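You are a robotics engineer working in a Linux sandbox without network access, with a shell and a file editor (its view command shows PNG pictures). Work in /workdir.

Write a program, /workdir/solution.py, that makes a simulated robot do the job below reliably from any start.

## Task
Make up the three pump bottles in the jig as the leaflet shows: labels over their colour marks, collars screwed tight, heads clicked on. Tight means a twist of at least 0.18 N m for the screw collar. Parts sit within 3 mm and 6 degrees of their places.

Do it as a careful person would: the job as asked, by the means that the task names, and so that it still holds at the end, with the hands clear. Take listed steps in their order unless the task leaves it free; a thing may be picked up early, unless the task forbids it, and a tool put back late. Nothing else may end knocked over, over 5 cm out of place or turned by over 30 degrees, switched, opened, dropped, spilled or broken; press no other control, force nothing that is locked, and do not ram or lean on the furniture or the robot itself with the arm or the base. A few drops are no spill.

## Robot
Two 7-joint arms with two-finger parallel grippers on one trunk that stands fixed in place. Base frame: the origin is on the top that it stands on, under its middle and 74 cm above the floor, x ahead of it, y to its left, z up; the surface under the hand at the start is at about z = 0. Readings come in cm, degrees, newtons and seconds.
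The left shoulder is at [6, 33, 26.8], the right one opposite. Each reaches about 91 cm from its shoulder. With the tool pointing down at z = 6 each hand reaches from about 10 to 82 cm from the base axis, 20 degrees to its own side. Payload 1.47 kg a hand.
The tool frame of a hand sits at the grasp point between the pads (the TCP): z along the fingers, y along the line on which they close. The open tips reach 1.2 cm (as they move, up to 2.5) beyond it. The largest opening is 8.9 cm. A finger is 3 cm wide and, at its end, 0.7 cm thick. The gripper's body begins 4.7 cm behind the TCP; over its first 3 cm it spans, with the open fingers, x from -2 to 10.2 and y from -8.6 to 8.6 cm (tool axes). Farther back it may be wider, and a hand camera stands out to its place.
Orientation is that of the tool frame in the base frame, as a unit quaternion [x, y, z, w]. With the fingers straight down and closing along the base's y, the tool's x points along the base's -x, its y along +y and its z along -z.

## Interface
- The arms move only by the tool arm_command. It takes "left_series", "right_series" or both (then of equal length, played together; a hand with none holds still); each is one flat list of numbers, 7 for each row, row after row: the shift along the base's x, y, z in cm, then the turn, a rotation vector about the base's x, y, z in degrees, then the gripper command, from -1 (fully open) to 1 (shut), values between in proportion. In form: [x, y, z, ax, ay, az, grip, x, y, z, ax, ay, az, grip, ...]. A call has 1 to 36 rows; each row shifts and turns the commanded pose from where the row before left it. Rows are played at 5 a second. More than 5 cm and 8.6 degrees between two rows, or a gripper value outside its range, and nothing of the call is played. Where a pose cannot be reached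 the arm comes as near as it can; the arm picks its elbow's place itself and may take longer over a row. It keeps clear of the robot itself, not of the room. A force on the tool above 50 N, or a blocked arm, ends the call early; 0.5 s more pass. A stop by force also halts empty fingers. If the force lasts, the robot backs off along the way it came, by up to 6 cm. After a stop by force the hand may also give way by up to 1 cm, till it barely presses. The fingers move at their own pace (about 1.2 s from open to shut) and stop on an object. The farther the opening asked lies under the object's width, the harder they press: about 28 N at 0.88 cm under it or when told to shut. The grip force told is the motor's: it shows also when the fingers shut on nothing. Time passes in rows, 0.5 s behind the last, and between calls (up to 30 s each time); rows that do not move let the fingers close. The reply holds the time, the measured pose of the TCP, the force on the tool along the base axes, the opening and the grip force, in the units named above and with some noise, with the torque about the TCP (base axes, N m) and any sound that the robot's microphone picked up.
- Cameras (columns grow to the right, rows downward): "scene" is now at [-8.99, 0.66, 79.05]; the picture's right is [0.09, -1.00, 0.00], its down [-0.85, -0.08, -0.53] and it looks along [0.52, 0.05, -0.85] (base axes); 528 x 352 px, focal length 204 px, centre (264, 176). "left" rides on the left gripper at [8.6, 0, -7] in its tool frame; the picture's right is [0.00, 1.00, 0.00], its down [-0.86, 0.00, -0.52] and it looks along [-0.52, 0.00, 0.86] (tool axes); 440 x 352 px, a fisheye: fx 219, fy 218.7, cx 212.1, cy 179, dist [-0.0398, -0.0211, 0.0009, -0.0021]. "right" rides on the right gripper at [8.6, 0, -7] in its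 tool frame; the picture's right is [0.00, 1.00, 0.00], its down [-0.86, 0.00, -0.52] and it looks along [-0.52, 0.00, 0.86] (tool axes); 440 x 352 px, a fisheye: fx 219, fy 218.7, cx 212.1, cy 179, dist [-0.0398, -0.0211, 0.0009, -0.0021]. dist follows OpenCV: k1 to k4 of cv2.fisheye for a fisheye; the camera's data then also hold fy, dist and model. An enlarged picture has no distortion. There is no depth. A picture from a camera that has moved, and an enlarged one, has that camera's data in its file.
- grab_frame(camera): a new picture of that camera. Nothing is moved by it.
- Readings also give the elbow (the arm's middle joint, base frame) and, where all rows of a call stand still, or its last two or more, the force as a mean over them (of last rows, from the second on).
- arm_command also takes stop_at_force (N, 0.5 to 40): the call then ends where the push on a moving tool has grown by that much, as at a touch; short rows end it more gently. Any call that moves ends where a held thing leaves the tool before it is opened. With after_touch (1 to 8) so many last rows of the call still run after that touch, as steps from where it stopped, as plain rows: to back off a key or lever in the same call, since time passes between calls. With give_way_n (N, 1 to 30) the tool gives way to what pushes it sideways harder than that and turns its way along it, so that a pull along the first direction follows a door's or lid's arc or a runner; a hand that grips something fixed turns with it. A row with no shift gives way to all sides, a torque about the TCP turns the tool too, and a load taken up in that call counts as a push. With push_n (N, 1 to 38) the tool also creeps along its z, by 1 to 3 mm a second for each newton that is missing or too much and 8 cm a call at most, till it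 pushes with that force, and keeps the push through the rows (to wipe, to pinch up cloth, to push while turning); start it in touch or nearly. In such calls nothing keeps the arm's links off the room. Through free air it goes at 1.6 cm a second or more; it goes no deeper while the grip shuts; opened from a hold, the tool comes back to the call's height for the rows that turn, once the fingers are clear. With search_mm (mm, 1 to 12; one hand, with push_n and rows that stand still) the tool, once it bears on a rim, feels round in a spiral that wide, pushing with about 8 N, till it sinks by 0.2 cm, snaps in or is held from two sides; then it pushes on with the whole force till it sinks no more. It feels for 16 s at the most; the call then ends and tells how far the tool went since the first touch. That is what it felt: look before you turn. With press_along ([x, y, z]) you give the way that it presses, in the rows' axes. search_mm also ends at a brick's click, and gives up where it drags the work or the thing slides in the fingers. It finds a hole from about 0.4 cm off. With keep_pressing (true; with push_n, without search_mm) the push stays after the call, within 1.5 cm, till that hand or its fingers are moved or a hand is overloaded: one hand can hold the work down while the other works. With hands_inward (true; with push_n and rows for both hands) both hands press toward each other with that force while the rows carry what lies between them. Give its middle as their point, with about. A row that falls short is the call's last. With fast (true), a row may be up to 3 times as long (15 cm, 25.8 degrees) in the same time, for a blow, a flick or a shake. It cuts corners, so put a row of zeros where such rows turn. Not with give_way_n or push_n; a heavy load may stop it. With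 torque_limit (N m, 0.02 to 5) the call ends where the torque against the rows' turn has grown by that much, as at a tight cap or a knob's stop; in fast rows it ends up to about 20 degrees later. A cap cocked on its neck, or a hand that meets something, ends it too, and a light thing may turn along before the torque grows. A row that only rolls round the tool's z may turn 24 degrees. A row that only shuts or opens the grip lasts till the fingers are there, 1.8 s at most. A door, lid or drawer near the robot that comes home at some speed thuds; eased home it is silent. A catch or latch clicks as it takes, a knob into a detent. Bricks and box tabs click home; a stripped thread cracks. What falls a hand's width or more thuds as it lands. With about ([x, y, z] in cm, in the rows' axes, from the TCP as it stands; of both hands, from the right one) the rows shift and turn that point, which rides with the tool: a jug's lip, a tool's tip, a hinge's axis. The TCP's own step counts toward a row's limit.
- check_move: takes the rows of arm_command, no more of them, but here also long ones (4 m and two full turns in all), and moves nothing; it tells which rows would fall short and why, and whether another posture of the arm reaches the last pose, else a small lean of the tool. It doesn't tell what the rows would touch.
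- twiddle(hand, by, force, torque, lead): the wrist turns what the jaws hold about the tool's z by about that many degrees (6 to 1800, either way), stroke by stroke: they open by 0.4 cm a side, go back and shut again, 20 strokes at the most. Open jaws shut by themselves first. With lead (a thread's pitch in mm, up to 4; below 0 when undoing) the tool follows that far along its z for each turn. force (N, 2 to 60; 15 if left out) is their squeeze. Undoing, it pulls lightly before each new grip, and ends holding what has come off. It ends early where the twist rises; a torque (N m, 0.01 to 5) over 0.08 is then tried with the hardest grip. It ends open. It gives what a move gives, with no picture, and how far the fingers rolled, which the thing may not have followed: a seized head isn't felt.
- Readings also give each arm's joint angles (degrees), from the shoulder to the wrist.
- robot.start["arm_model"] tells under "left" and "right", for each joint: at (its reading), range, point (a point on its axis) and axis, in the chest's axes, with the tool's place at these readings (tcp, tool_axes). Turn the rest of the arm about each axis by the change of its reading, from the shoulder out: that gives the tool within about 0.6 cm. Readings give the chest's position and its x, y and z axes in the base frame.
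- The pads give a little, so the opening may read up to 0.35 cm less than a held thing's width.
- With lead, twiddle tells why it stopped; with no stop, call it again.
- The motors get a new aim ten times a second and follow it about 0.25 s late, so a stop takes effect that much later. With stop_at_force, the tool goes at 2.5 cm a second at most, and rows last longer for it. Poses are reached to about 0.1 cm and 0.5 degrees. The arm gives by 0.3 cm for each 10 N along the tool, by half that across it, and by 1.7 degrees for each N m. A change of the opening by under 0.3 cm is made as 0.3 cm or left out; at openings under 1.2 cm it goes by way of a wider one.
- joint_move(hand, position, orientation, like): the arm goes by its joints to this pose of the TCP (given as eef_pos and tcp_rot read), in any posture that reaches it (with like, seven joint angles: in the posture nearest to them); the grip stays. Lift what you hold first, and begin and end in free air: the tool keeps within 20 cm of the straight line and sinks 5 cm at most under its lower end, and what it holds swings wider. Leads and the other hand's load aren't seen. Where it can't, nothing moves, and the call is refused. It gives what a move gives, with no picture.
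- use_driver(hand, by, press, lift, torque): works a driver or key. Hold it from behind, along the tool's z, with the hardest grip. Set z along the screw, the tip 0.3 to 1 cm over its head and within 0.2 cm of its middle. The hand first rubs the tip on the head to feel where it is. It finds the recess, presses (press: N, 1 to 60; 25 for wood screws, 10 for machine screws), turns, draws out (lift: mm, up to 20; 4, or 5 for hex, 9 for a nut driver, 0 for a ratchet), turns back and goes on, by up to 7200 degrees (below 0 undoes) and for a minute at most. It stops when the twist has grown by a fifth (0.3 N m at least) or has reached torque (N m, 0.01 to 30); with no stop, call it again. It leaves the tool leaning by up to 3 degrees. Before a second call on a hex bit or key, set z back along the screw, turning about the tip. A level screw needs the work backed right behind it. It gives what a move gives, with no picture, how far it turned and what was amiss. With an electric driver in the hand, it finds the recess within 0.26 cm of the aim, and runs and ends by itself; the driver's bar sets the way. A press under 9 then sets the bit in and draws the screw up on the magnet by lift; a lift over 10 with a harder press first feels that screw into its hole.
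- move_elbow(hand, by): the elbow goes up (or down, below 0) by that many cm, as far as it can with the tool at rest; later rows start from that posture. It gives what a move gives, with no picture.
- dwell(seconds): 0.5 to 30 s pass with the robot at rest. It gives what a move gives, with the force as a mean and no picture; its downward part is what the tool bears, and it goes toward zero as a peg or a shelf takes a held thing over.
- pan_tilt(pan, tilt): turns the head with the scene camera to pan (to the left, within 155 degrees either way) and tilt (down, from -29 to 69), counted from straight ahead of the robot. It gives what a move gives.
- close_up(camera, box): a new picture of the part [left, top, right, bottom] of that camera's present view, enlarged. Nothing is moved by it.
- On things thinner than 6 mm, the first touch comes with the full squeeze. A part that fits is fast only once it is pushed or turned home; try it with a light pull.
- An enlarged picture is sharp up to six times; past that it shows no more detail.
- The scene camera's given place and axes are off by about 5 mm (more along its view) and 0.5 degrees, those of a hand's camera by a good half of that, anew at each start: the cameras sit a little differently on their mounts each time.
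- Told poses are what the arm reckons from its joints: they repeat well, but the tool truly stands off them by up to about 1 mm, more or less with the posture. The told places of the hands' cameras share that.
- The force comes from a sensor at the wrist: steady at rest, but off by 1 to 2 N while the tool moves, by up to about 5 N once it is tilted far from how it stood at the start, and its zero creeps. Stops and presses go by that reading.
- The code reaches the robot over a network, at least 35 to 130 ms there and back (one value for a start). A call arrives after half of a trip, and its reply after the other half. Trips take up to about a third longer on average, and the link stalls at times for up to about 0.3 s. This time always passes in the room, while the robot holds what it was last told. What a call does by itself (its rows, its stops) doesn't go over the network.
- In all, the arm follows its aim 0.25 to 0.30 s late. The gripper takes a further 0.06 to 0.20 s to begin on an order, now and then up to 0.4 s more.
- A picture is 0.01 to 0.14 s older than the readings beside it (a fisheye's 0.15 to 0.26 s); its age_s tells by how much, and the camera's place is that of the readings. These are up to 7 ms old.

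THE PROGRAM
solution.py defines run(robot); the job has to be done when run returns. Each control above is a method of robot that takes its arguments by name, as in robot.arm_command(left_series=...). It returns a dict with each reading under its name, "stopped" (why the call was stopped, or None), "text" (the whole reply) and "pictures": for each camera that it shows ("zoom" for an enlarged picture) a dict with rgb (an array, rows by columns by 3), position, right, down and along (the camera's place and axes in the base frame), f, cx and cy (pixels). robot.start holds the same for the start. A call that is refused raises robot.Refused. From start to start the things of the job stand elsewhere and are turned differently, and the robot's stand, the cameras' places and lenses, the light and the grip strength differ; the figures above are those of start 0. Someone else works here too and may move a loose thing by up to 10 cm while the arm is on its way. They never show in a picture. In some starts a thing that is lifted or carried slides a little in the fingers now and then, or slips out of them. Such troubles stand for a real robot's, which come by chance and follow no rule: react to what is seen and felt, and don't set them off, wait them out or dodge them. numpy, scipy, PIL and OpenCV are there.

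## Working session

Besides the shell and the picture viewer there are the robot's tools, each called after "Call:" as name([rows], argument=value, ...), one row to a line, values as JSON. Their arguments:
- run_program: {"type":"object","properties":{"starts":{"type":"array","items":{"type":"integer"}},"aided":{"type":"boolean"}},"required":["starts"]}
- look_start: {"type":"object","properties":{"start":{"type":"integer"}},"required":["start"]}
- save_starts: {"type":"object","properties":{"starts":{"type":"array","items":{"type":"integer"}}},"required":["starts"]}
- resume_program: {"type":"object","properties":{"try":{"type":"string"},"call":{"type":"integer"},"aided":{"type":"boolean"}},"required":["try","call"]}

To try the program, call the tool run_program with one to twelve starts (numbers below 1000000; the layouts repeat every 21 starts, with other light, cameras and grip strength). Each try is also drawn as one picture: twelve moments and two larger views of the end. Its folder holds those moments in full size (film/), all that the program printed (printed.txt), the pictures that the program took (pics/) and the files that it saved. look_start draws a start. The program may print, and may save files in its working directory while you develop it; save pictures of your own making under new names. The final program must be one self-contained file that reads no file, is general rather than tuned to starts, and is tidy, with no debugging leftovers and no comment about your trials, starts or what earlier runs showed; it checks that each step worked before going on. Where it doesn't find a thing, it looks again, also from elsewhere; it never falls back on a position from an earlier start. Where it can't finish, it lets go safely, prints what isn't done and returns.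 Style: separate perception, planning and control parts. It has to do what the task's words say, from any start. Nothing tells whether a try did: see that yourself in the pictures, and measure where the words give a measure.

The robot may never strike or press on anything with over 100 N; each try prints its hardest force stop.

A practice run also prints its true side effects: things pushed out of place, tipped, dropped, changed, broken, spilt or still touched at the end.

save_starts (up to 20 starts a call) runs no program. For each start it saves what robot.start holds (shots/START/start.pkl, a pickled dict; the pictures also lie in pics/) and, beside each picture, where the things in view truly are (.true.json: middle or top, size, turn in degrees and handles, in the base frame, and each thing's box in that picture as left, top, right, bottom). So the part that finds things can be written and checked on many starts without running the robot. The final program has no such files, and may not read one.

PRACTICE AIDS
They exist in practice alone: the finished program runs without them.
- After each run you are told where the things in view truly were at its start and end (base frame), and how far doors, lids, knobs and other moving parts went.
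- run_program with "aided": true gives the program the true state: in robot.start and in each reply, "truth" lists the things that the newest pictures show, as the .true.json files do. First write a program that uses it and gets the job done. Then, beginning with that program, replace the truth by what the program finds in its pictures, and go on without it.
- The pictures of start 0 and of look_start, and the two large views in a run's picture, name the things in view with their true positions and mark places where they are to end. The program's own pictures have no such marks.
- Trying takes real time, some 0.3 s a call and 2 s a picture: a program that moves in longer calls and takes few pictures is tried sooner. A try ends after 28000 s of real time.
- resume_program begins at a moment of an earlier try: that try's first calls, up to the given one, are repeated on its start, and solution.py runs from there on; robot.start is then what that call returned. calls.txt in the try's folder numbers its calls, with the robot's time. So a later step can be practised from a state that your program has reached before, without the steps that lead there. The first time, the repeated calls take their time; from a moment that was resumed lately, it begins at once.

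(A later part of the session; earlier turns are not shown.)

```bash
cd /workdir && cat src/q_skills.py
```

```text
# ---------------------------------------------------------------------------------------------
# Skills: the single steps of the job.
# ---------------------------------------------------------------------------------------------

def spiral(step, rings):
    """Level offsets round a point, the nearest first."""
    return [np.zeros(3)] + [ring * step * level(60 * k / ring) for ring in range(1, rings + 1) for k in range(6 * ring)]


class Skills:
    SQUEEZE = 0.95
    TIGHT, STILL_TIGHT, LEAD = 0.3, 0.25, 3.0
    HARDEST_PRESS = 38.0
    GIVE = 0.06

    def __init__(self, eyes, handling):
        self.eyes, self.handling = eyes, handling
        self.mover, self.world = eyes.mover, eyes.world

    def pick(self, part, station, hold):
        """Grasps a part and lifts it above the other parts."""
        arm, (high, ready, *_) = station.arm, station.poses
        self.mover.go(station)
        arm.set_opening(hold.opening)
        try:
            self._approach(arm, ready, part)
            self.eyes.confirm(arm, part)
            _, ready, grasp, lifted = self.handling.pick_course(part, hold)
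            arm.place(ready)
            self.handling.failed_grasps.append(grasp)
            self._approach(arm, grasp, part)
            self._grip(arm, hold.width, part)
            self.handling.failed_grasps.pop()
        except Setback:
            arm.set_opening(hold.opening)
            arm.move(ready)
            arm.move(high)
            raise
        self.world.parts.remove(part)
        arm.held, arm.hold = part, hold
        arm.move(lifted)

    @staticmethod
    def _approach(arm, goal, part):
        if arm.touch(goal, 5, step=0.5):
            raise Setback(f"the hand met something on its way to the {part.name}", part.middle)

    def _grip(self, arm, width, part):
        arm.set_opening(width - self.SQUEEZE)
        print("grip", part.name, width, arm.width)  # DEV
        if abs(arm.width - width) > 0.35:
            raise Setback(f"the fingers have not got the {part.name} as they should", part.middle)

    def put(self, arm, goals):
        """Takes the held part to one of the goals and lets it go there."""
        part = arm.held
        self.eyes.measure_hold(arm)
        found = self.handling.put_station(arm, part, arm.hold, goals)
        if not found:
            raise Setback(f"the {part.name} cannot be put down as it is held")
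        station, goal = found
        self.mover.go(station)
        self.eyes.measure_hold(arm)
        if goal.pocket is not None:
            goal = goal.moved(self.eyes.aim(arm, goal.pocket))
        above, release, clear, away = self.handling.put_course(part, arm.hold, goal)
        if gap(release, station.poses[1])[1] > 8:
            raise Setback(f"the {part.name} has turned in the fingers")
        clicks = arm.link.clicks
        try:
            if goal.pocket is None:
                self._set_down(arm, above, release, goal)
            else:
                self._fit_on(arm, above, release, goal)
        except Setback:
            arm.move(shifted(arm.tool, (above[2, 3] - arm.tool[2, 3]) * UP))
            raise
        offset = arm.tool[:3, 3] - release[:3, 3]
        arm.set_opening(arm.hold.width + RELEASE)
        arm.held = None
        part = Part(part.kind, goal.rest, part.colour, goal.propped, goal.pocket)
        part.fast = part.kind is HEAD and arm.link.clicks > clicks
        self.world.parts.append(part)
        arm.move(shifted(clear, offset), step=0.8)
        arm.move(shifted(away, offset))

    @staticmethod
    def _set_down(arm, above, release, goal):
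        arm.move(above)
        arm.move(shifted(release, 2 * UP))
        arm.touch(shifted(release, -0.5 * UP * (goal.fall == 0)), 4, step=0.25)
        print("set down", arm.tool[2, 3] - release[2, 3])  # DEV
        if arm.tool[2, 3] - release[2, 3] > 1.0:
            raise Setback(f"something is under the {arm.held.name}")

    def _fit_on(self, arm, above, release, goal):
        """Lowers the held part onto its seat; where it meets a rim, tries again a little to the side."""
        kind = arm.held.kind
        arm.move(above)
        height = max(kind.entry - goal.fall, 0)
        foot = apply(inverse(arm.hold.tool), kind.bottom * UP)
        for offset in spiral(0.15, 2):
            arm.place(shifted(release, offset + (height + 0.6) * UP), foot)
            height = self._sink(arm, shifted(release, offset), goal.fall)
            if height < kind.caught:
                return
            arm.move(shifted(arm.tool, 0.6 * UP))
        raise Setback(f"the {arm.held.name} does not go into its place")

    def _sink(self, arm, release, fall):
        """Pushes the held part down, the harder as long as it yields; returns how far above `release` it ends."""
        kind, height = arm.held.kind, math.inf
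        for force in kind.pushes:
            arm.touch(shifted(release, -(0.3 + self.GIVE * force) * UP * (fall == 0)), force, step=0.3)
            before, height = height, arm.tool[2, 3] - release[2, 3]
            print("fit", arm.held.name, (arm.tool - release)[:2, 3], force, round(height, 2), arm.force)  # DEV
            if height < kind.caught / 2 or height > max(before - 0.03, 1.5 * kind.caught):
                break
        return height

    @contextlib.contextmanager
    def _over(self, part, depth, opening, yaws=range(0, 360, 15), rolls=()):
        """Brings a hand straight over a mounted part, and lifts it away afterwards.

        Yields the arm and the tool pose in which the finger tips are `depth` below the part's top.
        """
        height = part.T[2, 3] + part.kind.top - depth + finger_reach(opening)
        station = self.handling.overhead_station(part, height, yaws, rolls, opening)
        if not station:
            raise Setback(f"no hand can get over the {part.name}")
        arm, work = station.arm, station.poses[1].copy()
        self.mover.go(station)
        arm.set_opening(opening)
        self.eyes.confirm(arm, part)
        work[:2, 3] = part.T[:2, 3]
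        try:
            arm.place(shifted(work, (depth + 1) * UP))
            yield arm, work
        finally:
            if abs(arm.opening - opening) > 0.3:
                arm.set_opening(opening)
            arm.move(shifted(arm.tool, 7 * UP))

    def screw(self, collar):
        """Turns a collar down till the twist tells that it is tight."""
        with self._over(collar, 1.35, COLLAR.width + 1.5, rolls=(125, 0, -125, 0)) as (arm, work):
            self._approach(arm, work, collar)
            self._grip(arm, COLLAR.width, collar)
            arm.touch(shifted(work, -1.0 * UP), 4, step=0.2)
            print("collar touch", arm.tool[2, 3] - work[2, 3])  # DEV
            if not any(arm.twiddle(720, self.TIGHT, self.LEAD) for _ in range(3)):
                raise Setback("the collar does not get tight")

    def retighten(self, collar, head):
        """Turns a collar on as far as the spout above it lets the fingers; tells whether it is tight."""
        spout, stroke = bearing(head.T[:3, 0]), 36
        yaws = (spout + stroke / 2, spout + stroke / 2 + 180)
        with self._over(collar, 1.0, COLLAR.width + 1.5, yaws, [-stroke]) as (arm, work):
            self._approach(arm, work, collar)
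            self._grip(arm, COLLAR.width, collar)
            reply = arm.play([(0, 0, 0, 0, 0, -1)] * stroke, torque_limit=self.STILL_TIGHT)
            print("retighten", round(gap(arm.tool, work)[1], 1), reply["stopped"], reply[arm.name + "_wrist_torque"])  # DEV
            return "torque" in (reply["stopped"] or "")

    def press(self, head):
        """Pushes a head home with the tips of the shut fingers, which roll to and fro so that it does not jam."""
        rolling = [(0, 0, 0, 0, 0, roll) for roll in (5, 5, -5, -5, -5, -5, 5, 5)]
        with self._over(head, 0, 0, rolls=(10, -10, 0)) as (arm, work):
            if not arm.touch(shifted(work, -1.0 * UP), 3, step=0.2):
                raise Setback("the head is not on its stem", head.middle)
            print("head touch", arm.tool[2, 3] - work[2, 3])  # DEV
            unloaded, clicks, depth = arm.force[2], arm.link.clicks, 0.0
            for _ in range(12):
                push = arm.force[2] - unloaded
                step = np.clip(self.GIVE * (self.HARDEST_PRESS - push), 0, 0.35)
                drift = np.clip(work[:2, 3] - arm.tool[:2, 3], -0.1, 0.1)
                arm.play([(*drift, -step, 0, 0, 0), *rolling * int(push > 10), np.zeros(6), np.zeros(6)])
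                depth += step
                print("  press", arm.tool[:3, 3] - work[:3, 3], arm.force)  # DEV
                if arm.link.clicks > clicks:
                    break
            rise = arm.tool[2, 3] - finger_reach(0) - HEAD.top - self.world.seat(HEAD, head.pocket)[2, 3]
            arm.play([(0, 0, (depth + 0.5) / 6, 0, 0, 0)] * 6)
            print("pressed", round(rise, 2), arm.link.clicks - clicks)  # DEV
            if arm.link.clicks == clicks and rise > 0.15:
                raise Setback("the head does not click home")

    def turn_spout(self, head):
        """Turns a head that is home till its spout points to the front."""
        spout = bearing(head.T[:3, 0])
        front = bearing(self.world.seat(HEAD, head.pocket)[:3, 0])
        with self._over(head, 1.15, HEAD.width + 1.4, (spout, spout + 180), [wrap(front - spout)]) as (arm, work):
            self._approach(arm, work, head)
            self._grip(arm, HEAD.width, head)
            R = turn(UP, wrap(front - spout) + wrap(spout - bearing(head.T[:3, 0])))
            for share in (0.5, 1):
                arm.move(between(work, pose(R @ work[:3, :3], work[:3, 3]), share))
            arm.link.settle()
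            head.T = pose(R @ head.T[:3, :3], head.T[:3, 3])
```

```bash
cd /workdir && cat src/r_job.py
```

```text
# ---------------------------------------------------------------------------------------------
# The job: the leaflet's steps in their order.
# ---------------------------------------------------------------------------------------------

class Job:
    MOST_STEPS, MOST_REPEATS, MOST_SETBACKS = 160, 6, 40
    SEATED, UPRIGHT, FACING = 0.25, 6.0, 3.0

    def __init__(self, robot):
        self.link = Link(robot)
        self.arms = [Arm(self.link, name) for name in ("left", "right")]
        cameras = Cameras(self.link, self.arms)
        self.world = cameras.find_world()
        planner = Planner(self.world, self.arms)
        self.mover, self.handling = Mover(planner), Handling(planner)
        self.eyes = Eyes(cameras, self.mover)
        self.skills = Skills(self.eyes, self.handling)
        self.setbacks = collections.Counter()
        self.errands = []
        self.jolted = set(range(len(POCKET_PLACES)))

    def do(self):
        for arm in self.arms:
            self.attempt(self.eyes.calibrate, arm)
        self.attempt(self.eyes.read_marks)
        if not any(self.attempt(self.advance) for _ in range(self.MOST_STEPS)):
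            raise Stuck("the work does not come to an end")

    def attempt(self, step, *arguments):
        """Repeats a step till it goes through, unless there are too many setbacks."""
        while True:
            try:
                return step(*arguments)
            except Setback as setback:
                self.take_stock(setback)
                self.setbacks[str(setback)] += 1
                if self.setbacks[str(setback)] > self.MOST_REPEATS or sum(self.setbacks.values()) > self.MOST_SETBACKS:
                    raise Stuck(str(setback)) from None

    def take_stock(self, setback):
        """Notes what a setback has made uncertain."""
        print(f"Setback: {setback}.")
        self.link.call("dwell", seconds=1.0)
        if setback.near is not None:
            self.world.unsettle(setback.near)
        for arm in self.arms:
            if arm.held and not arm.holding:
                self.world.unsettle(apply(arm.held_pose, arm.held.kind.middle))
                arm.held = None

    def advance(self):
        """Takes the next step of the job; tells whether none was left."""
        holder = next((arm for arm in self.arms if arm.held), None)
        if holder:
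            self.skills.put(holder, self.errands.pop() if self.errands else self.refuges(holder))
        elif not self.world.surveyed:
            self.eyes.survey()
        else:
            return not (any(self.work_on(kind) for kind in STACK) or self.try_collars())
        return False

    def refuges(self, arm):
        return self.handling.refuges(arm.held, arm.held_pose[:3, :3])

    def work_on(self, kind):
        """Takes the next step with the parts of one kind; tells whether there was one."""
        world = self.world
        mounted = [part for part in world.parts if part.kind is kind and part.pocket is not None]
        perched = next((part for part in mounted if kind.perch and not part.fast), None)
        unchecked = [part for part in mounted if not part.checked and not world.covered(part)]
        if perched:
            self.fasten(perched)
        elif world.loose(kind):
            self.fetch(world.loose(kind))
        elif world.vacant(kind):
            world.surveyed = False
            raise Setback(f"one {kind.name} is not to be found")
        elif unchecked:
            self.check(unchecked)
        else:
            return False
        return True

    def fetch(self, parts):
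        """Picks up one of the parts; first those that block a pocket or lie awkwardly."""
        for part in sorted(parts, key=lambda p: (not (p.kind is BOTTLE and p.propped), p.tilt < 35, -p.middle[1])):
            if not self.eyes.locate(part):
                raise Setback(f"the {part.name} is no longer where it was", part.middle)
            plan = self.handling.plan(part, [k for k in self.world.vacant(part.kind) if self.world.suits(part, k)])
            if plan:
                station, hold, goals = plan
                print("plan", part.name, part.T[:3, 3], round(part.tilt), station.arm.name, "cost %.1f w %.1f pitch %.0f" % (station.cost, hold.width, angle(hold.tool[:3, 2], -UP)), "mount" if goals[0].pocket is not None else "stage")  # DEV
                self.errands = [goals] * 3
                return self.skills.pick(part, station, hold)
        raise Setback(f"no {parts[0].kind.name} can be grasped")

    def fasten(self, part):
        """Screws a collar tight or presses a head home; where that fails, looks how the part sits."""
        self.jolted.add(part.pocket)
        try:
            (self.skills.screw if part.kind is COLLAR else self.skills.press)(part)
        except Setback:
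            self.check([part])
            raise
        part.T[2, 3] = self.world.seat(part.kind, part.pocket)[2, 3]
        part.fast, part.checked = True, False

    def check(self, parts):
        """Looks whether mounted parts sit as they should, and has those that do not done again."""
        self.eyes.inspect(parts)
        for part in parts:
            kind, seat = part.kind, self.world.seat(part.kind, part.pocket)
            rise, askew = part.T[2, 3] - seat[2, 3], abs(wrap(bearing(part.T[:3, 0]) - bearing(seat[:3, 0])))
            if rise > self.SEATED or part.tilt > self.UPRIGHT or kind is BOTTLE and askew > 45:
                print(f"The {part.name} does not sit right.")
                part.fast = False
                if not kind.perch or rise > kind.perch + kind.caught + self.SEATED or part.tilt > 2 * self.UPRIGHT:
                    part.pocket = None
            elif kind is HEAD and part.fast and askew > self.FACING:
                self.jolted.add(part.pocket)
                self.skills.turn_spout(part)
            else:
                part.checked = True

    def try_collars(self):
        """Makes sure of the collars, which work on a head can shake loose; tells whether there was one to try."""
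        pockets = sorted(self.jolted)
        for pocket in pockets:
            head = self.world.mounted(HEAD, pocket)
            head.checked = False
            if self.skills.retighten(self.world.mounted(COLLAR, pocket), head):
                self.jolted.remove(pocket)
        return bool(pockets)

    def withdraw(self):
        """Lays down what is still held and takes the hands away."""
        for arm in sorted(self.arms * 3, key=lambda arm: not arm.held):
            try:
                if arm.holding:
                    self.skills.put(arm, self.refuges(arm))
                if arm not in self.mover.resting:
                    self.mover.park(arm)
            except Setback as setback:
                self.take_stock(setback)

    def undone(self):
        """The names of the parts that are not known to be mounted as they should."""
        names = []
        for pocket, side in enumerate(("left", "middle", "right")):
            for kind in STACK:
                part = self.world.mounted(kind, pocket)
                if not part or kind.perch and not part.fast or not (part.checked or self.world.covered(part)):
                    names.append(f"the {side} {kind.name}")
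        return names


def run(robot):
    try:
        job = Job(robot)
    except (Setback, Stuck) as reason:
        print(f"Nothing is done: {reason}.")
        return
    try:
        job.do()
    except Stuck as reason:
        print(f"Giving up: {reason}.")
    job.withdraw()
    print(f"Not done: {', '.join(job.undone())}." if job.undone() else "All three bottles are made up.")
```

```bash
cd /workdir && cat src/p_eyes.py src/m_control.py
```

```text
# ---------------------------------------------------------------------------------------------
# Looking: moves the cameras and keeps the world up to date.
# ---------------------------------------------------------------------------------------------

class Cameras:
    """Takes pictures."""

    def __init__(self, link, arms):
        self.link, self.arms = link, {arm.name: arm for arm in arms}
        self.cameras = {name: Camera(name) for name in ("scene", *self.arms)}
        self.pictures = dict(link.readings["pictures"])

    def _view(self, name, picture):
        spheres = [arm.kin.spheres(arm.joints[None], hand_spheres(arm.width))[0] for arm in self.arms.values()]
        if name in self.arms:
            told = self.arms[name].tool @ CAMERA_MOUNT
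        else:
            told = pose(axes(picture["along"], picture["right"]), picture["position"])
        return View(self.cameras[name], picture, told, np.vstack(spheres))

    def whole(self, name):
        self.link.settle()
        self.pictures[name] = self.link.call("grab_frame", camera=name)["pictures"][name]
        return self._view(name, self.pictures[name])

    def close(self, name, point, radius):
        """An enlarged picture of a ball of that radius round a point."""
        self.link.settle()
        frame = self._view(name, self.pictures[name])
        local = frame.local(point)
        half = np.clip(frame.focal[0] * radius / np.linalg.norm(local), frame.size[0] / 12, frame.size[1] / 2 - 1)
        middle = np.clip(frame.pixels(local), half, frame.size - half)
        reply = self.link.call("close_up", camera=name, box=[*map(float, middle - half), *map(float, middle + half)])
        return self._view(name, reply["pictures"]["zoom"])

    def find_world(self):
        """A first rough world from the head's camera, which looks about if it has to."""
        for aim in (None, (0, 55), (25, 55), (-25, 55), (0, 40)):
            if aim:
                self.link.call("pan_tilt", pan=aim[0], tilt=aim[1])
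            view = self.whole("scene")
            bench, score = find_bench(view)
            if score > 0.4:
                return World(bench, find_leaflet(view, bench))
        raise Stuck("the board with the jig is not to be seen")


def toward(azimuth):
    """Rates the sides from which a camera may look by their nearness to one side."""
    return lambda side: abs(wrap(side - azimuth)) / 30


def apart(azimuths):
    """Rates the sides from which a camera may look by how much they differ from some others."""
    return lambda side: sum(max(0, 110 - abs(wrap(side - azimuth))) / 25 for azimuth in azimuths)


class Eyes:
    """Finds and measures things with the hands' cameras."""

    GLIMPSED, FOUND, SURE = 0.22, 0.33, 0.5
    # Places on the bench to look at, each with the side to look from.
    SWEEPS = (((3, 32, 0), (-8, 34, -90), (0, 30, 180), (-8, 0, 0), (3, 0, 180), (3, -32, 0), (-8, -34, 90), (0, -30, 180)),
              ((20, 34, 90), (0, 50, 0), (-25, 45, 0), (-24, 16, 60), (-24, -16, -60), (-22, -48, 45), (20, -32, -90),
               (10, -10, -90), (10, 10, 90)))

    def __init__(self, cameras, mover):
        self.cameras, self.mover = cameras, mover
        self.planner, self.world, self.arms = mover.planner, mover.planner.world, mover.planner.arms
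        self.views = []

    def _go(self, target, distance, azimuth_cost, slants=(27, 42), beyond=None, arm=None):
        """Takes a hand's camera to a view of a point, if possible the nearer hand's; returns its arm."""
        arms = sorted(self.arms, key=lambda a: math.dist(a.kin.shoulder, target) - 10 * (a not in self.mover.resting))
        for farther, chosen in itertools.product((0, 3, 7, 12), [arm] if arm else arms):
            station = self.planner.viewpoint([chosen], target, distance + farther, azimuth_cost, slants, beyond)
            try:
                if station:
                    self.mover.go(station)
                    return chosen
            except Setback as setback:
                print(f"Trying another viewpoint: {setback}.")
        raise Setback("no camera can be brought to look")

    def calibrate(self, arm):
        """Finds the jig and the errors of a hand's camera together, from views all round the jig."""
        world, camera, views = self.world, self.cameras.cameras[arm.name], []
        target = apply(world.bench, JigTop.middle)
        for side in (180, 90, 0, -90, 135, 45, -45, -135):
            self._go(target, 32, toward(bearing(arm.kin.shoulder - target) + side), (22, 35), arm=arm)
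            views.append(self.cameras.close(arm.name, target, 15))
            self.views.append(self.cameras.whole(arm.name))
            if len(views) >= 4:
                fit = Fit(JigTop, centre_jig(views[-4], world.bench), views, None, (2, 2, 0.05, 0.05, 0.05, 3),
                          (1, 0.6, 0.3, 0.2, 0.15), cameras=[camera])
                if fit.score > self.SURE:
                    world.bench, world.doubt = fit.T, 0.0
                    return balance(camera, views, world.bench)
                camera.correction = np.eye(4)
        raise Setback(f"the {arm.name} camera does not make out the jig")

    def read_marks(self):
        world, views = self.world, []
        target = apply(world.bench, (JIG_SPAN[0][0] - 1, 0, JIG_TOP - 1))
        for azimuth in (150, 210, 180, 120, 240):
            arm = self._go(target, 26, toward(azimuth), (45, 55))
            views.append(self.cameras.close(arm.name, target, 13))
            world.marks = read_marks(world, views)
            if world.marks:
                return
        raise Setback("the colour marks cannot be read")

    def survey(self):
        """Looks for the parts whose places are not known, till all are found or all places are searched."""
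        world, views, ruled_out = self.world, self.views, []
        sweeps = [[(apply(world.bench, (x, y, 2)), side) for x, y, side in sweep] for sweep in self.SWEEPS]
        if world.last_seen is not None:
            sweeps.insert(0, [(world.grounded(world.last_seen) + 2 * UP, side) for side in (180, 60, -60)])
        self.views = []
        for sweep in itertools.takewhile(lambda _: world.missing(), sweeps):
            for target, side in sweep:
                views.append(self.cameras.whole(self._go(target, 40, toward(side), (15, 27)).name))
            for part in world.missing():
                self._find(part, views, ruled_out)
        world.surveyed, world.last_seen = True, None

    def _find(self, wanted, views, ruled_out):
        """Adds a missing part to the world if the views, and where they leave doubt a closer look, show it."""
        for score, part in candidates(self.world, wanted, views, ruled_out):
            print("candidate", part.name, round(score, 2), part.middle, part.pocket)  # DEV
            if score < self.GLIMPSED:
                return
            if score > self.SURE and part.pocket is None or self.locate(part):
                self.world.parts.append(part)
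                return
            ruled_out.append(part)

    def _close_view(self, arm, part):
        return self.cameras.close(arm.name, part.middle, part.shape.size + 1.5)

    def locate(self, part):
        """Measures a part from near by, and a standing bottle's label too; tells whether it is there."""
        world, views, side, found = self.world, [], None, False
        while len(views) < (5 if found else 3):
            cost = apart([bearing(view.eye - part.middle) for view in views]) if side is None else toward(side)
            arm = self._go(part.middle, 18 + 1.3 * part.shape.size, cost, (27, 42) if side is None else (42, 55), part)
            views.append(self._close_view(arm, part))
            if len(views) > 1:
                fit = measure(world, part, views[-3:])
                print("locate", part.name, fit and (round(fit.score, 2), np.array(list(fit.scores.values())), apply(fit.T, part.kind.middle), round(angle(fit.T[:3, 2], UP))))  # DEV
                found = bool(fit) and fit.score > self.FOUND and min(fit.scores.values()) > self.GLIMPSED
            if found:
                part.T = fit.T
                if part.kind is not BOTTLE or part.tilt > 20 or turn_to_label(world, part, views):
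                    break
                side = bearing(part.T[:3, 0])
        return found

    def confirm(self, arm, part):
        """Takes a last look at a part from the hand that is about to touch it."""
        spread = (0.3, 0.3, 0.05, 0.2, 0.2, 3)
        fit = refit(self.world, part, [self._close_view(arm, part)], spread)
        distance, degrees = gap(fit.T, part.T)
        print("confirm", part.name, round(fit.score, 2), fit.T[:3, 3] - part.T[:3, 3], round(degrees, 1), fit.T[:3, 3])  # DEV
        if fit.score < self.GLIMPSED or distance > 0.5:
            raise Setback(f"the {part.name} is not where it was", part.middle)
        part.T = fit.T

    def measure_hold(self, arm):
        """Finds how the part now sits in the hand."""
        part, T = arm.held, arm.held_pose
        view = self.cameras.close(arm.name, apply(T, part.kind.middle), part.kind.size + 1.5)
        if not arm.holding:
            raise Setback(f"the {part.name} has left the fingers")
        found = fit_in_hand(part, T, view, arm.tool, arm.hold.width)
        if found is not T: print("in hand", part.name, apply(found, part.kind.middle) - apply(T, part.kind.middle), gap(found, T)[1])  # DEV
        arm.hold = arm.hold.moved(inverse(found) @ arm.tool)

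    def aim(self, arm, pocket):
        """The shift from where a held part's seat was thought to be to where its hand's camera sees it."""
        world, kind = self.world, arm.held.kind
        before, support = world.seat(kind, pocket)[:3, 3], world.under(kind, pocket)
        things, spread = [Thing(kind.name, kind.pieces, arm.held_pose)], (0.3, 0.3, 0.02, 0.1, 0.1, 3)
        if support:
            fit = refit(world, support, [self._close_view(arm, support)], spread, hidden_by=things)
            print("aim", support.name, round(fit.score, 2), fit.T[:3, 3] - support.T[:3, 3], fit.T[:3, 3])  # DEV
            if fit.score < self.GLIMPSED:
                support.checked = False
                raise Setback(f"the {support.name} is not to be seen in its place")
            support.T = fit.T
            return world.seat(kind, pocket)[:3, 3] - before
        view = self.cameras.close(arm.name, before + kind.entry * UP, 9)
        fit = Fit(JigTop, world.bench, [view], None, spread, FINE, [view.cover(things + world.parts)])
        shift = apply(fit.T @ inverse(world.bench), before) - before
        print("aim jig", round(fit.score, 2), shift)  # DEV
        return shift * (1, 1, 0) * (fit.score > self.FOUND)

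    def inspect(self, parts):
        """Measures mounted parts from two sides."""
        world, views = self.world, {part: [] for part in parts}
        target = np.mean([part.middle for part in parts], axis=0)
        for azimuth in (135, 225):
            arm = self._go(target - 3 * world.bench[:3, 0], 24, toward(azimuth), (45, 55))
            for part in parts:
                views[part].append(self._close_view(arm, part))
        for part in parts:
            fit = measure(world, part, views[part])
            print("inspect", part.name, part.pocket, round(fit.score, 2), fit.T[:3, 3] - world.seat(part.kind, part.pocket)[:3, 3], round(angle(fit.T[:3, 2], UP), 1), round(wrap(bearing(fit.T[:3, 0]) - 180), 1))  # DEV
            if fit.score > self.FOUND:
                part.T = fit.T
                if part.kind is BOTTLE:
                    turn_to_label(world, part, views[part])
            elif not self.locate(part):
                world.parts.remove(part)
                raise Setback(f"the {part.name} is not in its place", part.middle)


# ---------------------------------------------------------------------------------------------
# Control: the arms and their grippers.
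# ---------------------------------------------------------------------------------------------

class Setback(Exception):
    """A step has not worked and can be tried anew; things may have moved `near` some place."""

    def __init__(self, reason, near=None):
        super().__init__(reason)
        self.near = near


class Refusal(Setback):
    """The robot has not taken an order."""


class Stuck(Exception):
    """The job cannot go on."""


class Link:
    """The connection to the robot, with its latest readings."""

    def __init__(self, robot):
        self.robot = robot
        self.readings = dict(robot.start)
        self.settled, self.clicks = True, 0

    def call(self, control, **arguments):
        try:
            reply = getattr(self.robot, control)(**arguments)
        except self.robot.Refused as refusal:
            raise Refusal(f"{control} was refused: {refusal}") from None
        self.readings.update(reply)
        self.clicks += any(sound in (reply.get("heard") or "") for sound in ("snap", "click"))
        if control not in ("grab_frame", "close_up"):
            self.settled = control == "dwell"
        return reply

    def settle(self):
        if not self.settled:
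            self.call("dwell", seconds=0.5)


class Arm:
    def __init__(self, link, name):
        self.link, self.name = link, name
        self.kin = Kinematics(link.readings["arm_model"][name], np.array(link.readings["chest position"]))
        self.opening = min(self.width, WIDEST)
        self.held, self.hold = None, None

    def _reading(self, what):
        return np.array(self.link.readings[f"{self.name}_{what}"], float)

    @property
    def tool(self):
        return pose(Rotation.from_quat(self._reading("tcp_rot")).as_matrix(), self._reading("eef_pos"))

    @property
    def joints(self):
        return np.radians(self._reading("joint angles"))

    @property
    def width(self):
        return float(self._reading("grip_width"))

    @property
    def force(self):
        return self._reading("force")

    @property
    def holding(self):
        """Whether the part that was taken is still between the fingers."""
        return self.held is not None and self.width > self.hold.width - 0.55

    @property
    def held_pose(self):
        return self.tool @ inverse(self.hold.tool)

    def load(self):
        """Spheres round the hand and the part in it, in the tool frame."""
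        spheres = hand_spheres(self.width)
        if self.held is None:
            return spheres
        return np.vstack([spheres, carried(inverse(self.hold.tool), self.held.kind.spheres)])

    def play(self, rows, **options):
        grip = float(np.clip(1 - 2 * self.opening / WIDEST, -1, 1))
        series = [float(v) for row in rows for v in (*row, grip)]
        return self.link.call("arm_command", **{f"{self.name}_series": series}, **options)

    def set_opening(self, width):
        self.opening = width
        self.play([np.zeros(6)])

    def _line(self, goal, step, **options):
        """Moves the tool straight toward a pose, `step` cm a row; returns why it was stopped, or None."""
        start = self.tool
        distance, degrees = gap(start, goal)
        count = max(1, math.ceil(max(distance / step, degrees / 6)))
        row = np.append(goal[:3, 3] - start[:3, 3], np.degrees(rot_log(goal[:3, :3] @ start[:3, :3].T))) / count
        for first in range(0, count, 36):
            stopped = self.play([row] * min(36, count - first), **options)["stopped"]
            if stopped:
                return stopped
        return None

    def move(self, goal, step=1.5):
        stopped = self._line(goal, step)
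        if stopped:
            raise Setback(f"the {self.name} hand was {stopped}")

    def touch(self, goal, force, step=0.4):
        """Moves toward a pose till the push has grown by `force`; tells whether it has."""
        stopped = self._line(goal, step, stop_at_force=force)
        self.link.settle()
        if self.held and not self.holding:
            raise Setback(f"the {self.held.name} has left the fingers")
        return bool(stopped)

    def place(self, goal, point=(0, 0, 0)):
        """Brings the tool to a pose through free air, and takes out the error left at a point that rides with it."""
        self.move(goal)
        self.link.settle()
        for _ in range(2):
            miss = apply(goal, point) - apply(self.tool, point)
            if 0.06 < np.linalg.norm(miss) < 1:
                self.play([(*miss, 0, 0, 0)])
                self.link.settle()
        distance, degrees = gap(self.tool, goal)
        if distance > 0.4 or degrees > 2:
            raise Setback(f"the {self.name} hand stays {distance:.1f} cm and {degrees:.0f} degrees off its aim")

    def twiddle(self, degrees, torque, lead):
        """Turns what is between the fingers, stroke by stroke; tells whether the twist reached the torque."""
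        reply = self.link.call("twiddle", hand=self.name, by=degrees, force=20, torque=torque, lead=lead)
        self.opening = self.width
        return "torque" in (reply["stopped"] or "")

    def travel(self, route):
        """Goes through some postures; tells whether the arm has taken each of them."""
        for q in route:
            T = self.kin.tool(q[None])[0]
            try:
                reply = self.link.call("joint_move", hand=self.name, position=T[:3, 3].tolist(),
                                       orientation=Rotation.from_matrix(T[:3, :3]).as_quat().tolist(),
                                       like=np.degrees(q).tolist())
            except Refusal:
                return False
            if reply["stopped"] or gap(self.tool, T)[0] > 1.5:
                raise Setback(f"the {self.name} arm was stopped on its way: {reply['stopped']}")
            wanted, taken = self.kin.spheres(np.array([q, self.joints]), Planner.HAND_BULK)
            if np.linalg.norm(wanted - taken, axis=1).max() > 5:
                print("other posture", np.degrees(q), np.degrees(self.joints))  # DEV
                return False
        return True


class Mover:
    """Takes one arm to a station while the other keeps out of its way."""

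    def __init__(self, planner):
        self.planner = planner
        self.resting = set()

    def go(self, station):
        arm, other = station.arm, self.planner.other(station.arm)
        busy = arm.kin.spheres(np.vstack([arm.joints, station.trace[::2]]), Planner.HAND_BULK)
        standing = other.kin.spheres(other.joints[None], Planner.HAND_BULK)[:, np.count_nonzero(other.kin.link_of < 2):]
        if other not in self.resting or sphere_gaps(standing, busy[1:].reshape(-1, 4))[0] < 8:
            if not self.park(other, busy.reshape(-1, 4)):
                self.planner.rule_out(station)
                raise Setback(f"the {other.name} arm has no place to wait")
        if not self._travel(station):
            self.resting.discard(other)
            raise Setback(f"the {arm.name} arm finds no free way")

    def park(self, arm, busy=None):
        """Takes an arm to a place of rest; tells whether it has come there."""
        for _ in range(3):
            station = self.planner.rest(arm, busy)
            if station and self._travel(station):
                self.resting.add(arm)
                return True
        return False

    def _travel(self, station):
        """Tells whether the arm has come to the station; if not, that station is not chosen again."""
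        arm = station.arm
        self.resting.discard(arm)
        for stride in (100, 45):
            route = self.planner.route(arm, station.trace[0], stride)
            if route and arm.travel(route):
                return True
        self.planner.rule_out(station)
        return False
```

```bash
cd /workdir && cat src/l_reach.py
```

```text
RELEASE = 0.9


class Hold:
    """A way to hold a part: the tool's pose in the part's frame, and the openings on it and before."""

    def __init__(self, tool, width, opening, cost):
        self.tool, self.width, self.opening, self.cost = tool, width, opening, cost

    def moved(self, tool):
        return Hold(tool, self.width, self.opening, self.cost)


class Goal:
    """A pose in which a part is let go, `fall` above its rest: in a pocket's stack, in a hole or on the ground."""

    def __init__(self, rest, fall, cost, pocket=None, propped=False):
        self.rest, self.fall, self.cost, self.pocket = rest, fall, cost, pocket
        self.propped = propped or pocket is not None
        self.T = shifted(rest, fall * UP)

    def moved(self, shift):
        return Goal(shifted(self.rest, shift), self.fall, self.cost, self.pocket, self.propped)


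@functools.cache
def hand_room(width, opening):
    """Spheres round the room that a hand needs to close from one opening to another."""
    spheres = hand_spheres(opening)
    spheres[:, 3] += 0.4 * (spheres[:, 2] < -2.5)
    closed = hand_spheres(width)
    return np.vstack([spheres, closed[closed[:, 2] > finger_reach(width) - 1]])


@functools.cache
def ways_to_hold(kind, grip):
    """Tool poses in a part's frame that bring the pads onto a grip: poses, pitches, costs and groups.

    Pitch 0 is from the part's top; the poses of one group differ only by small shifts.
    """
    (low, high), reach = grip.heights, finger_reach(grip.width)
    line = np.outer(np.linspace(low, high, 25), UP)
    rolls = np.array([grip.frame @ pose(turn(UP, roll)) for roll in grip.rolls])
    centres = (high - 1.5, (low + high) / 2, low + 1.5) if high - low > 3 else ((low + high) / 2,)
    pitches = (0, 180, *(sign * pitch for pitch in (12, 25, 35, 45, 55, 65, 77, 90, 103, 125, 135, 145, 162) for sign in (1, -1)))
    shifts = list(itertools.product((0.1, 0.3, 0.55, 0.8, 1.1, 1.4), (0, -0.5, 0.5, -0.8, 0.8, -1.05, 1.05, -1.3, 1.3)))
    rows = []
    for group, (pitch, centre) in enumerate(itertools.product(pitches, centres)):
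        R = turn((0, 1, 0), 180 + pitch)
        for bite, side in shifts:
            T = pose(R, centre * UP + R @ (side, 0, bite - reach))
            x, _, z = apply(inverse(T), line).T
            inset = np.minimum(np.minimum(1.55 - np.abs(x), reach - z), z - reach + 4)
            firmness = np.clip(inset / 0.5, 0, 1).mean() * (high - low) / min(high - low, 2.5)
            if firmness > 0.3 and inset.max() > 0.4:
                cost = grip.cost + 3 * (1 - min(firmness, 1)) + 4 * max(0.6 - firmness, 0) + 0.2 * abs(side) + 0.1 * (high - centre) * (len(centres) > 1)
                rows += [(roll @ T, pitch, cost, group * len(rolls) + k) for k, roll in enumerate(rolls)]
    return tuple(map(np.array, zip(*rows)))


def raised(T, spheres, least):
    """A pose lifted till the spheres that ride with it are above all loose parts."""
    return shifted(T, max(least, PART_CEILING + 1 - lowest(carried(T, spheres))) * UP)


def drawn_back(T, distance):
    return shifted(T, -distance * T[:3, 2])


class Handling:
    """Chooses how a part is grasped and where it is put."""

    GROUND = ("table", "board")
    LEAST_GAP = 0.14
    GOOD_ENOUGH = 6.0

    def __init__(self, planner):
        self.planner, self.world = planner, planner.world
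        self.failed_grasps = []

    def seats(self, part, pockets):
        """The goals that mount a part over one of the pockets."""
        kind, goals = part.kind, []
        yaws = (0,) if kind is BOTTLE else range(-180, 180, 15)
        for pocket, yaw, fall in itertools.product(pockets, yaws, (0, 1) if kind is COLLAR else (0,)):
            T = self.world.seat(kind, pocket) @ pose(turn(UP, yaw), kind.perch * UP)
            goals.append(Goal(T, fall, 1 + abs(yaw) / 200 if kind is HEAD and yaw else 3 * fall, pocket))
        return sorted(goals, key=lambda goal: goal.cost)

    def free_spots(self, part, R, falls=(0,)):
        """The goals that lay a part, turned by R and any yaw, on roomy level ground near the jig."""
        world, around = self.world, np.array([level(a) for a in range(0, 360, 45)])
        places = world.grounded(apply(world.bench, grid((-26, 14), (-36, 52), 0, 2.0).reshape(-1, 3)))
        radius = np.linalg.norm((part.kind.points - part.kind.middle) @ R[:2].T, axis=1).max() + 1
        even = np.ptp(world.grounded(places[:, None] + radius * around)[..., 2], axis=1) < 0.1
        places = places[even & (places[:, 2] < BOARD_TOP + 1) & world.on_table(places, 8)]
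        probes = np.column_stack([places + UP, np.full(len(places), radius + 1.5)])[:, None]
        room = self.planner.space([part, *self.GROUND]).clearance(probes)
        tall = Space([thing for thing in world.fixtures() if thing.name in ("post", "walls", "leaflet")])
        headroom = tall.clearance(np.column_stack([places + 20 * UP, np.full(len(places), 18.0)])[:, None])
        elbow_room = cdist(places[:, :2], [arm.kin.shoulder[:2] for arm in self.planner.arms]).min(axis=1)
        costs = (np.linalg.norm(places - world.bench[:3, 3], axis=1) / 30 - room / 2.5
                 + np.maximum(0, 3 - headroom) / 4 + np.maximum(0, 27 - elbow_room) / 4)
        costs[room <= 0] = np.inf
        goals = []
        for _ in range(6):
            best = np.argmin(costs)
            if np.isfinite(costs[best]):
                goals += [Goal(part.kind.laid(turn(UP, yaw) @ R, places[best]), fall, costs[best] + 2 + 3 * fall)
                          for yaw in range(0, 360, 30) for fall in falls]
            costs[np.linalg.norm(places - places[best], axis=1) < 7] = np.inf
        return sorted(goals, key=lambda goal: goal.cost)

    def refuges(self, part, R):
        """The goals that put back a part that is held turned by R, or lay it as near to a way of resting as can be."""
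        rest, goals = part.kind.levelled(R), [Goal(part.T, 0, 2, propped=part.propped)]
        for share in (0, 0.35, 0.6, 1):
            spots = self.free_spots(part, between(pose(rest), pose(R), share)[:3, :3], (0, 0.8))
            goals += [Goal(goal.rest, goal.fall, goal.cost + 6 * share) for goal in spots]
        return sorted(goals, key=lambda goal: goal.cost)

    def rack_spots(self, part):
        """The goals that stand a part, as it is, on the rack, where a level hand can get at it."""
        R, goals = part.kind.levelled(part.T[:3, :3]), []
        for place, yaw in itertools.product(RACK_SHELVES, range(-60, 61, 30)):
            turned = turn(UP, bearing(self.world.bench[:3, 0]) + yaw - bearing(R[:, 0])) @ R
            goals.append(Goal(part.kind.laid(turned, apply(self.world.bench, (*place, RACK_TOP))), 0, abs(yaw) / 60))
        return sorted(goals, key=lambda goal: goal.cost)

    def _support(self, kind, goal):
        """The things right under a goal."""
        if goal.pocket is None:
            height = apply(goal.T, kind.points)[:, 2].min() - goal.fall
            return [Thing("ground", [block((-30, 30), (-30, 30), (height - 9, height))], pose(None, goal.T[:3, 3] * (1, 1, 0)))]
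        stack = [part for part in self.world.parts if part.pocket == goal.pocket and part.kind is not kind]
        return stack + [thing for thing in self.world.fixtures() if thing.name == "jig"] * (kind is BOTTLE)

    def holds(self, part, goals, steepest):
        """The holds that leave the hand room at the part and over the goals, the best first."""
        kind, planner, best = part.kind, self.planner, {}
        highest = max(goals, key=lambda goal: goal.fall)
        own, support = Space([Thing(kind.name, kind.pieces, pose())]), Space(self._support(kind, highest))
        on_rack = part.middle[2] > RACK_TOP
        under, flattest = ((*self.GROUND, "rack"), 0.25) if on_rack else (self.GROUND, -0.22)
        ground = Space([thing for thing in self.world.fixtures() if thing.name in under])
        others = planner.space([part, *under])
        for grip, spare in itertools.product(kind.grips, (1.8, 0.9)):
            tools, pitches, costs, groups = ways_to_hold(kind, grip)
            at_part, at_goal = part.T @ tools, highest.T @ tools
            keep = np.flatnonzero((np.abs(pitches) <= steepest) & (at_part[:, 2, 2] < flattest)
                                  & (np.abs(at_part[:, 2, 1]) < 0.62) & (at_goal[:, 2, 2] < 0.6))
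            room, letting_go = (hand_room(grip.width, grip.width + more) for more in (spare, RELEASE))
            for space, poses, spheres, least in ((ground, at_part, room, self.LEAST_GAP),
                                                 (support, at_goal, letting_go, 0.1),
                                                 (own, tools, hand_spheres(grip.width + 0.5), 0.2),
                                                 (others, at_part, room, self.LEAST_GAP)):
                keep = keep[space.clearance(carried(poses[keep], spheres)) > least] if len(keep) else keep
            if not len(keep):
                continue
            hands = carried(at_part[keep], room)
            total = (costs[keep] + 0.6 * (spare < 1) + np.abs(pitches[keep]) / 60 + 2.5 * np.abs(at_part[keep, 2, 1])
                     + np.degrees(np.arccos(-at_part[keep, 2, 2].clip(-1, 1))) / 50
                     + 2 * np.maximum(0, 1 - others.clearance(hands)) + 3 * np.maximum(0, 0.35 - ground.clearance(hands))
                     + 3 * np.maximum(0, 0.5 - support.clearance(carried(at_goal[keep], letting_go))))
            for T in self.failed_grasps:
                total += 1.5 * (np.linalg.norm((at_part[keep] - T)[:, :3] * (3, 3, 3, 1), axis=(1, 2)) < 1.8)
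            for k, cost in zip(keep, total):
                if (grip, groups[k]) not in best or cost < best[grip, groups[k]].cost:
                    best[grip, groups[k]] = Hold(tools[k], grip.width, grip.width + spare, cost)
        return sorted(best.values(), key=lambda hold: hold.cost)

    @staticmethod
    def _clear_of(part, hold):
        """How far the tool has to draw back to have its finger tips clear of the part."""
        return min(finger_reach(hold.width) - apply(inverse(hold.tool), part.kind.points)[:, 2].min() + 1.2, 7.0)

    def pick_course(self, part, hold):
        """Tool poses above the part, just before it, on it, and with it lifted."""
        hand, grasp = hand_room(hold.width, hold.opening), part.T @ hold.tool
        ready = drawn_back(grasp, self._clear_of(part, hold))
        load = np.vstack([hand, carried(inverse(hold.tool), part.kind.spheres)])
        return [raised(ready, hand, 1), ready, grasp, raised(grasp, load, 4)]

    def put_course(self, part, hold, goal):
        """Tool poses above the goal, on it, clear of the part, and lifted away."""
        hand, release = hand_room(hold.width, hold.width + RELEASE), goal.T @ hold.tool
        clear = drawn_back(release, self._clear_of(part, hold))
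        load = np.vstack([hand, carried(inverse(hold.tool), part.kind.spheres)])
        return [raised(release, load, 4 if goal.pocket is None else part.kind.hover), release, clear, raised(clear, hand, 2)]

    @staticmethod
    def _gaps(courses, spheres, space):
        """The least gap of the spheres along each course."""
        courses = np.array(courses)
        halfway = courses[:, 1:].copy()
        halfway[..., :3, 3] = (courses[:, 1:, :3, 3] + courses[:, :-1, :3, 3]) / 2
        return space.clearance(carried(np.concatenate([courses, halfway], axis=1), spheres)).min(axis=1)

    def put_station(self, arm, part, hold, goals):
        """The best station to put a held part at one of the goals, and that goal; or None."""
        planner, hand = self.planner, hand_room(hold.width, hold.width + RELEASE)
        space = planner.space([part])
        courses = np.array([self.put_course(part, hold, goal) for goal in goals])
        free = np.flatnonzero(self._gaps(courses, hand, space) > 0.08)
        if not len(free):
            return None
        bulk = hand[hand[:, 2] < -2.5]
        costs = np.array([goals[k].cost for k in free]) + np.maximum(0, 1.5 - self._gaps(courses[free], bulk, space))
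        station = planner.best_station([arm], courses[free], costs, space)
        return station and (station, goals[free[station.choice]])

    def pick_station(self, part, goals, steepest=180, arms=None):
        """The best station to grasp a part such that it can be put at one of the goals, and the hold; or None."""
        planner, space = self.planner, self.planner.space([part])
        holds, best, tries = self.holds(part, goals, steepest) if goals else [], None, 0
        for first in range(0, min(len(holds), 240), 24):
            batch = [(hold, self.pick_course(part, hold)) for hold in holds[first:first + 24]]
            batch = [(hold, course) for hold, course in batch
                     if self._gaps([course], hand_room(hold.width, hold.opening), space)[0] > self.LEAST_GAP]
            options = [(hold, station) for arm in arms or planner.arms if batch
                       for (hold, _), station in zip(batch, planner.stations(arm, [c for _, c in batch], space)) if station]
            for hold, station in sorted(options, key=lambda option: option[0].cost + option[1].cost):
                station.cost += hold.cost
                tries += 1 + 5 * bool(best)
                if tries > 60 or best and station.cost + goals[0].cost + 0.5 > best[0].cost:
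                    break
                put = self.put_station(station.arm, part, hold, goals)
                if put and (not best or station.cost + put[0].cost < best[0].cost):
                    station.cost += put[0].cost
                    best = (station, hold)
            if best or tries > 60:
                break
        return best

    def choices(self, part, pockets):
        """Sets of goals for a part, from the plainest way to mount it to a mere move into the open.

        Each comes with the steepest pitch of the hold, and with a cost for what is left to do after it.
        """
        kind, seats = part.kind, self.seats(part, pockets)
        if part.tilt < (20 if kind is BOTTLE else 120):
            yield seats, 0, 0
            yield seats, 35, 0
        if kind is not INSERT and 10 < part.tilt < 120:
            yield self.free_spots(part, np.eye(3)), 90, 0
        if kind is not BOTTLE:
            yield seats, 110, 0
        if part.tilt > 120:
            if kind is not BOTTLE and part.middle[2] < RACK_TOP:
                yield self.rack_spots(part), 180, 0
            for R, _ in kind.rests:
                if abs(R[2, 2]) < 0.5:
                    yield self.free_spots(part, R, (0, 0.4, 0.8)), 180, 4
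        yield self.free_spots(part, kind.levelled(part.T[:3, :3])), 180, 6

    def plan(self, part, pockets):
        """The station and hold to grasp a part by, and the goals to take it to; or None."""
        best, least = None, math.inf
        for goals, steepest, left in self.choices(part, pockets):
            found = self.pick_station(part, goals, steepest) if least > self.GOOD_ENOUGH + left else None
            if found and found[0].cost + left < least:
                best, least = (*found, goals), found[0].cost + left
        return best

    def overhead_station(self, part, height, yaws, rolls, opening):
        """The best station to work straight down on a mounted part, with the tool rolled to and fro."""
        courses = []
        for yaw in yaws:
            T = pose(axes(-UP, level(yaw)), np.append(part.T[:2, 3], height))
            turned = [pose(turn(UP, roll) @ T[:3, :3], T[:3, 3]) for roll in rolls]
            courses.append([shifted(T, 7 * UP), T, *turned, shifted([T, *turned][-1], 7 * UP)])
        space = self.planner.space([p for p in self.world.parts if p.pocket == part.pocket])
        hand = hand_room(opening, opening)
        gaps = np.array([space.clearance(carried(straight(course, 3), hand)).min() for course in courses])
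        free = np.flatnonzero(gaps > self.LEAST_GAP)
        return self.planner.best_station(self.planner.arms, [courses[k] for k in free], np.maximum(0, 2 - gaps[free]), space)
```

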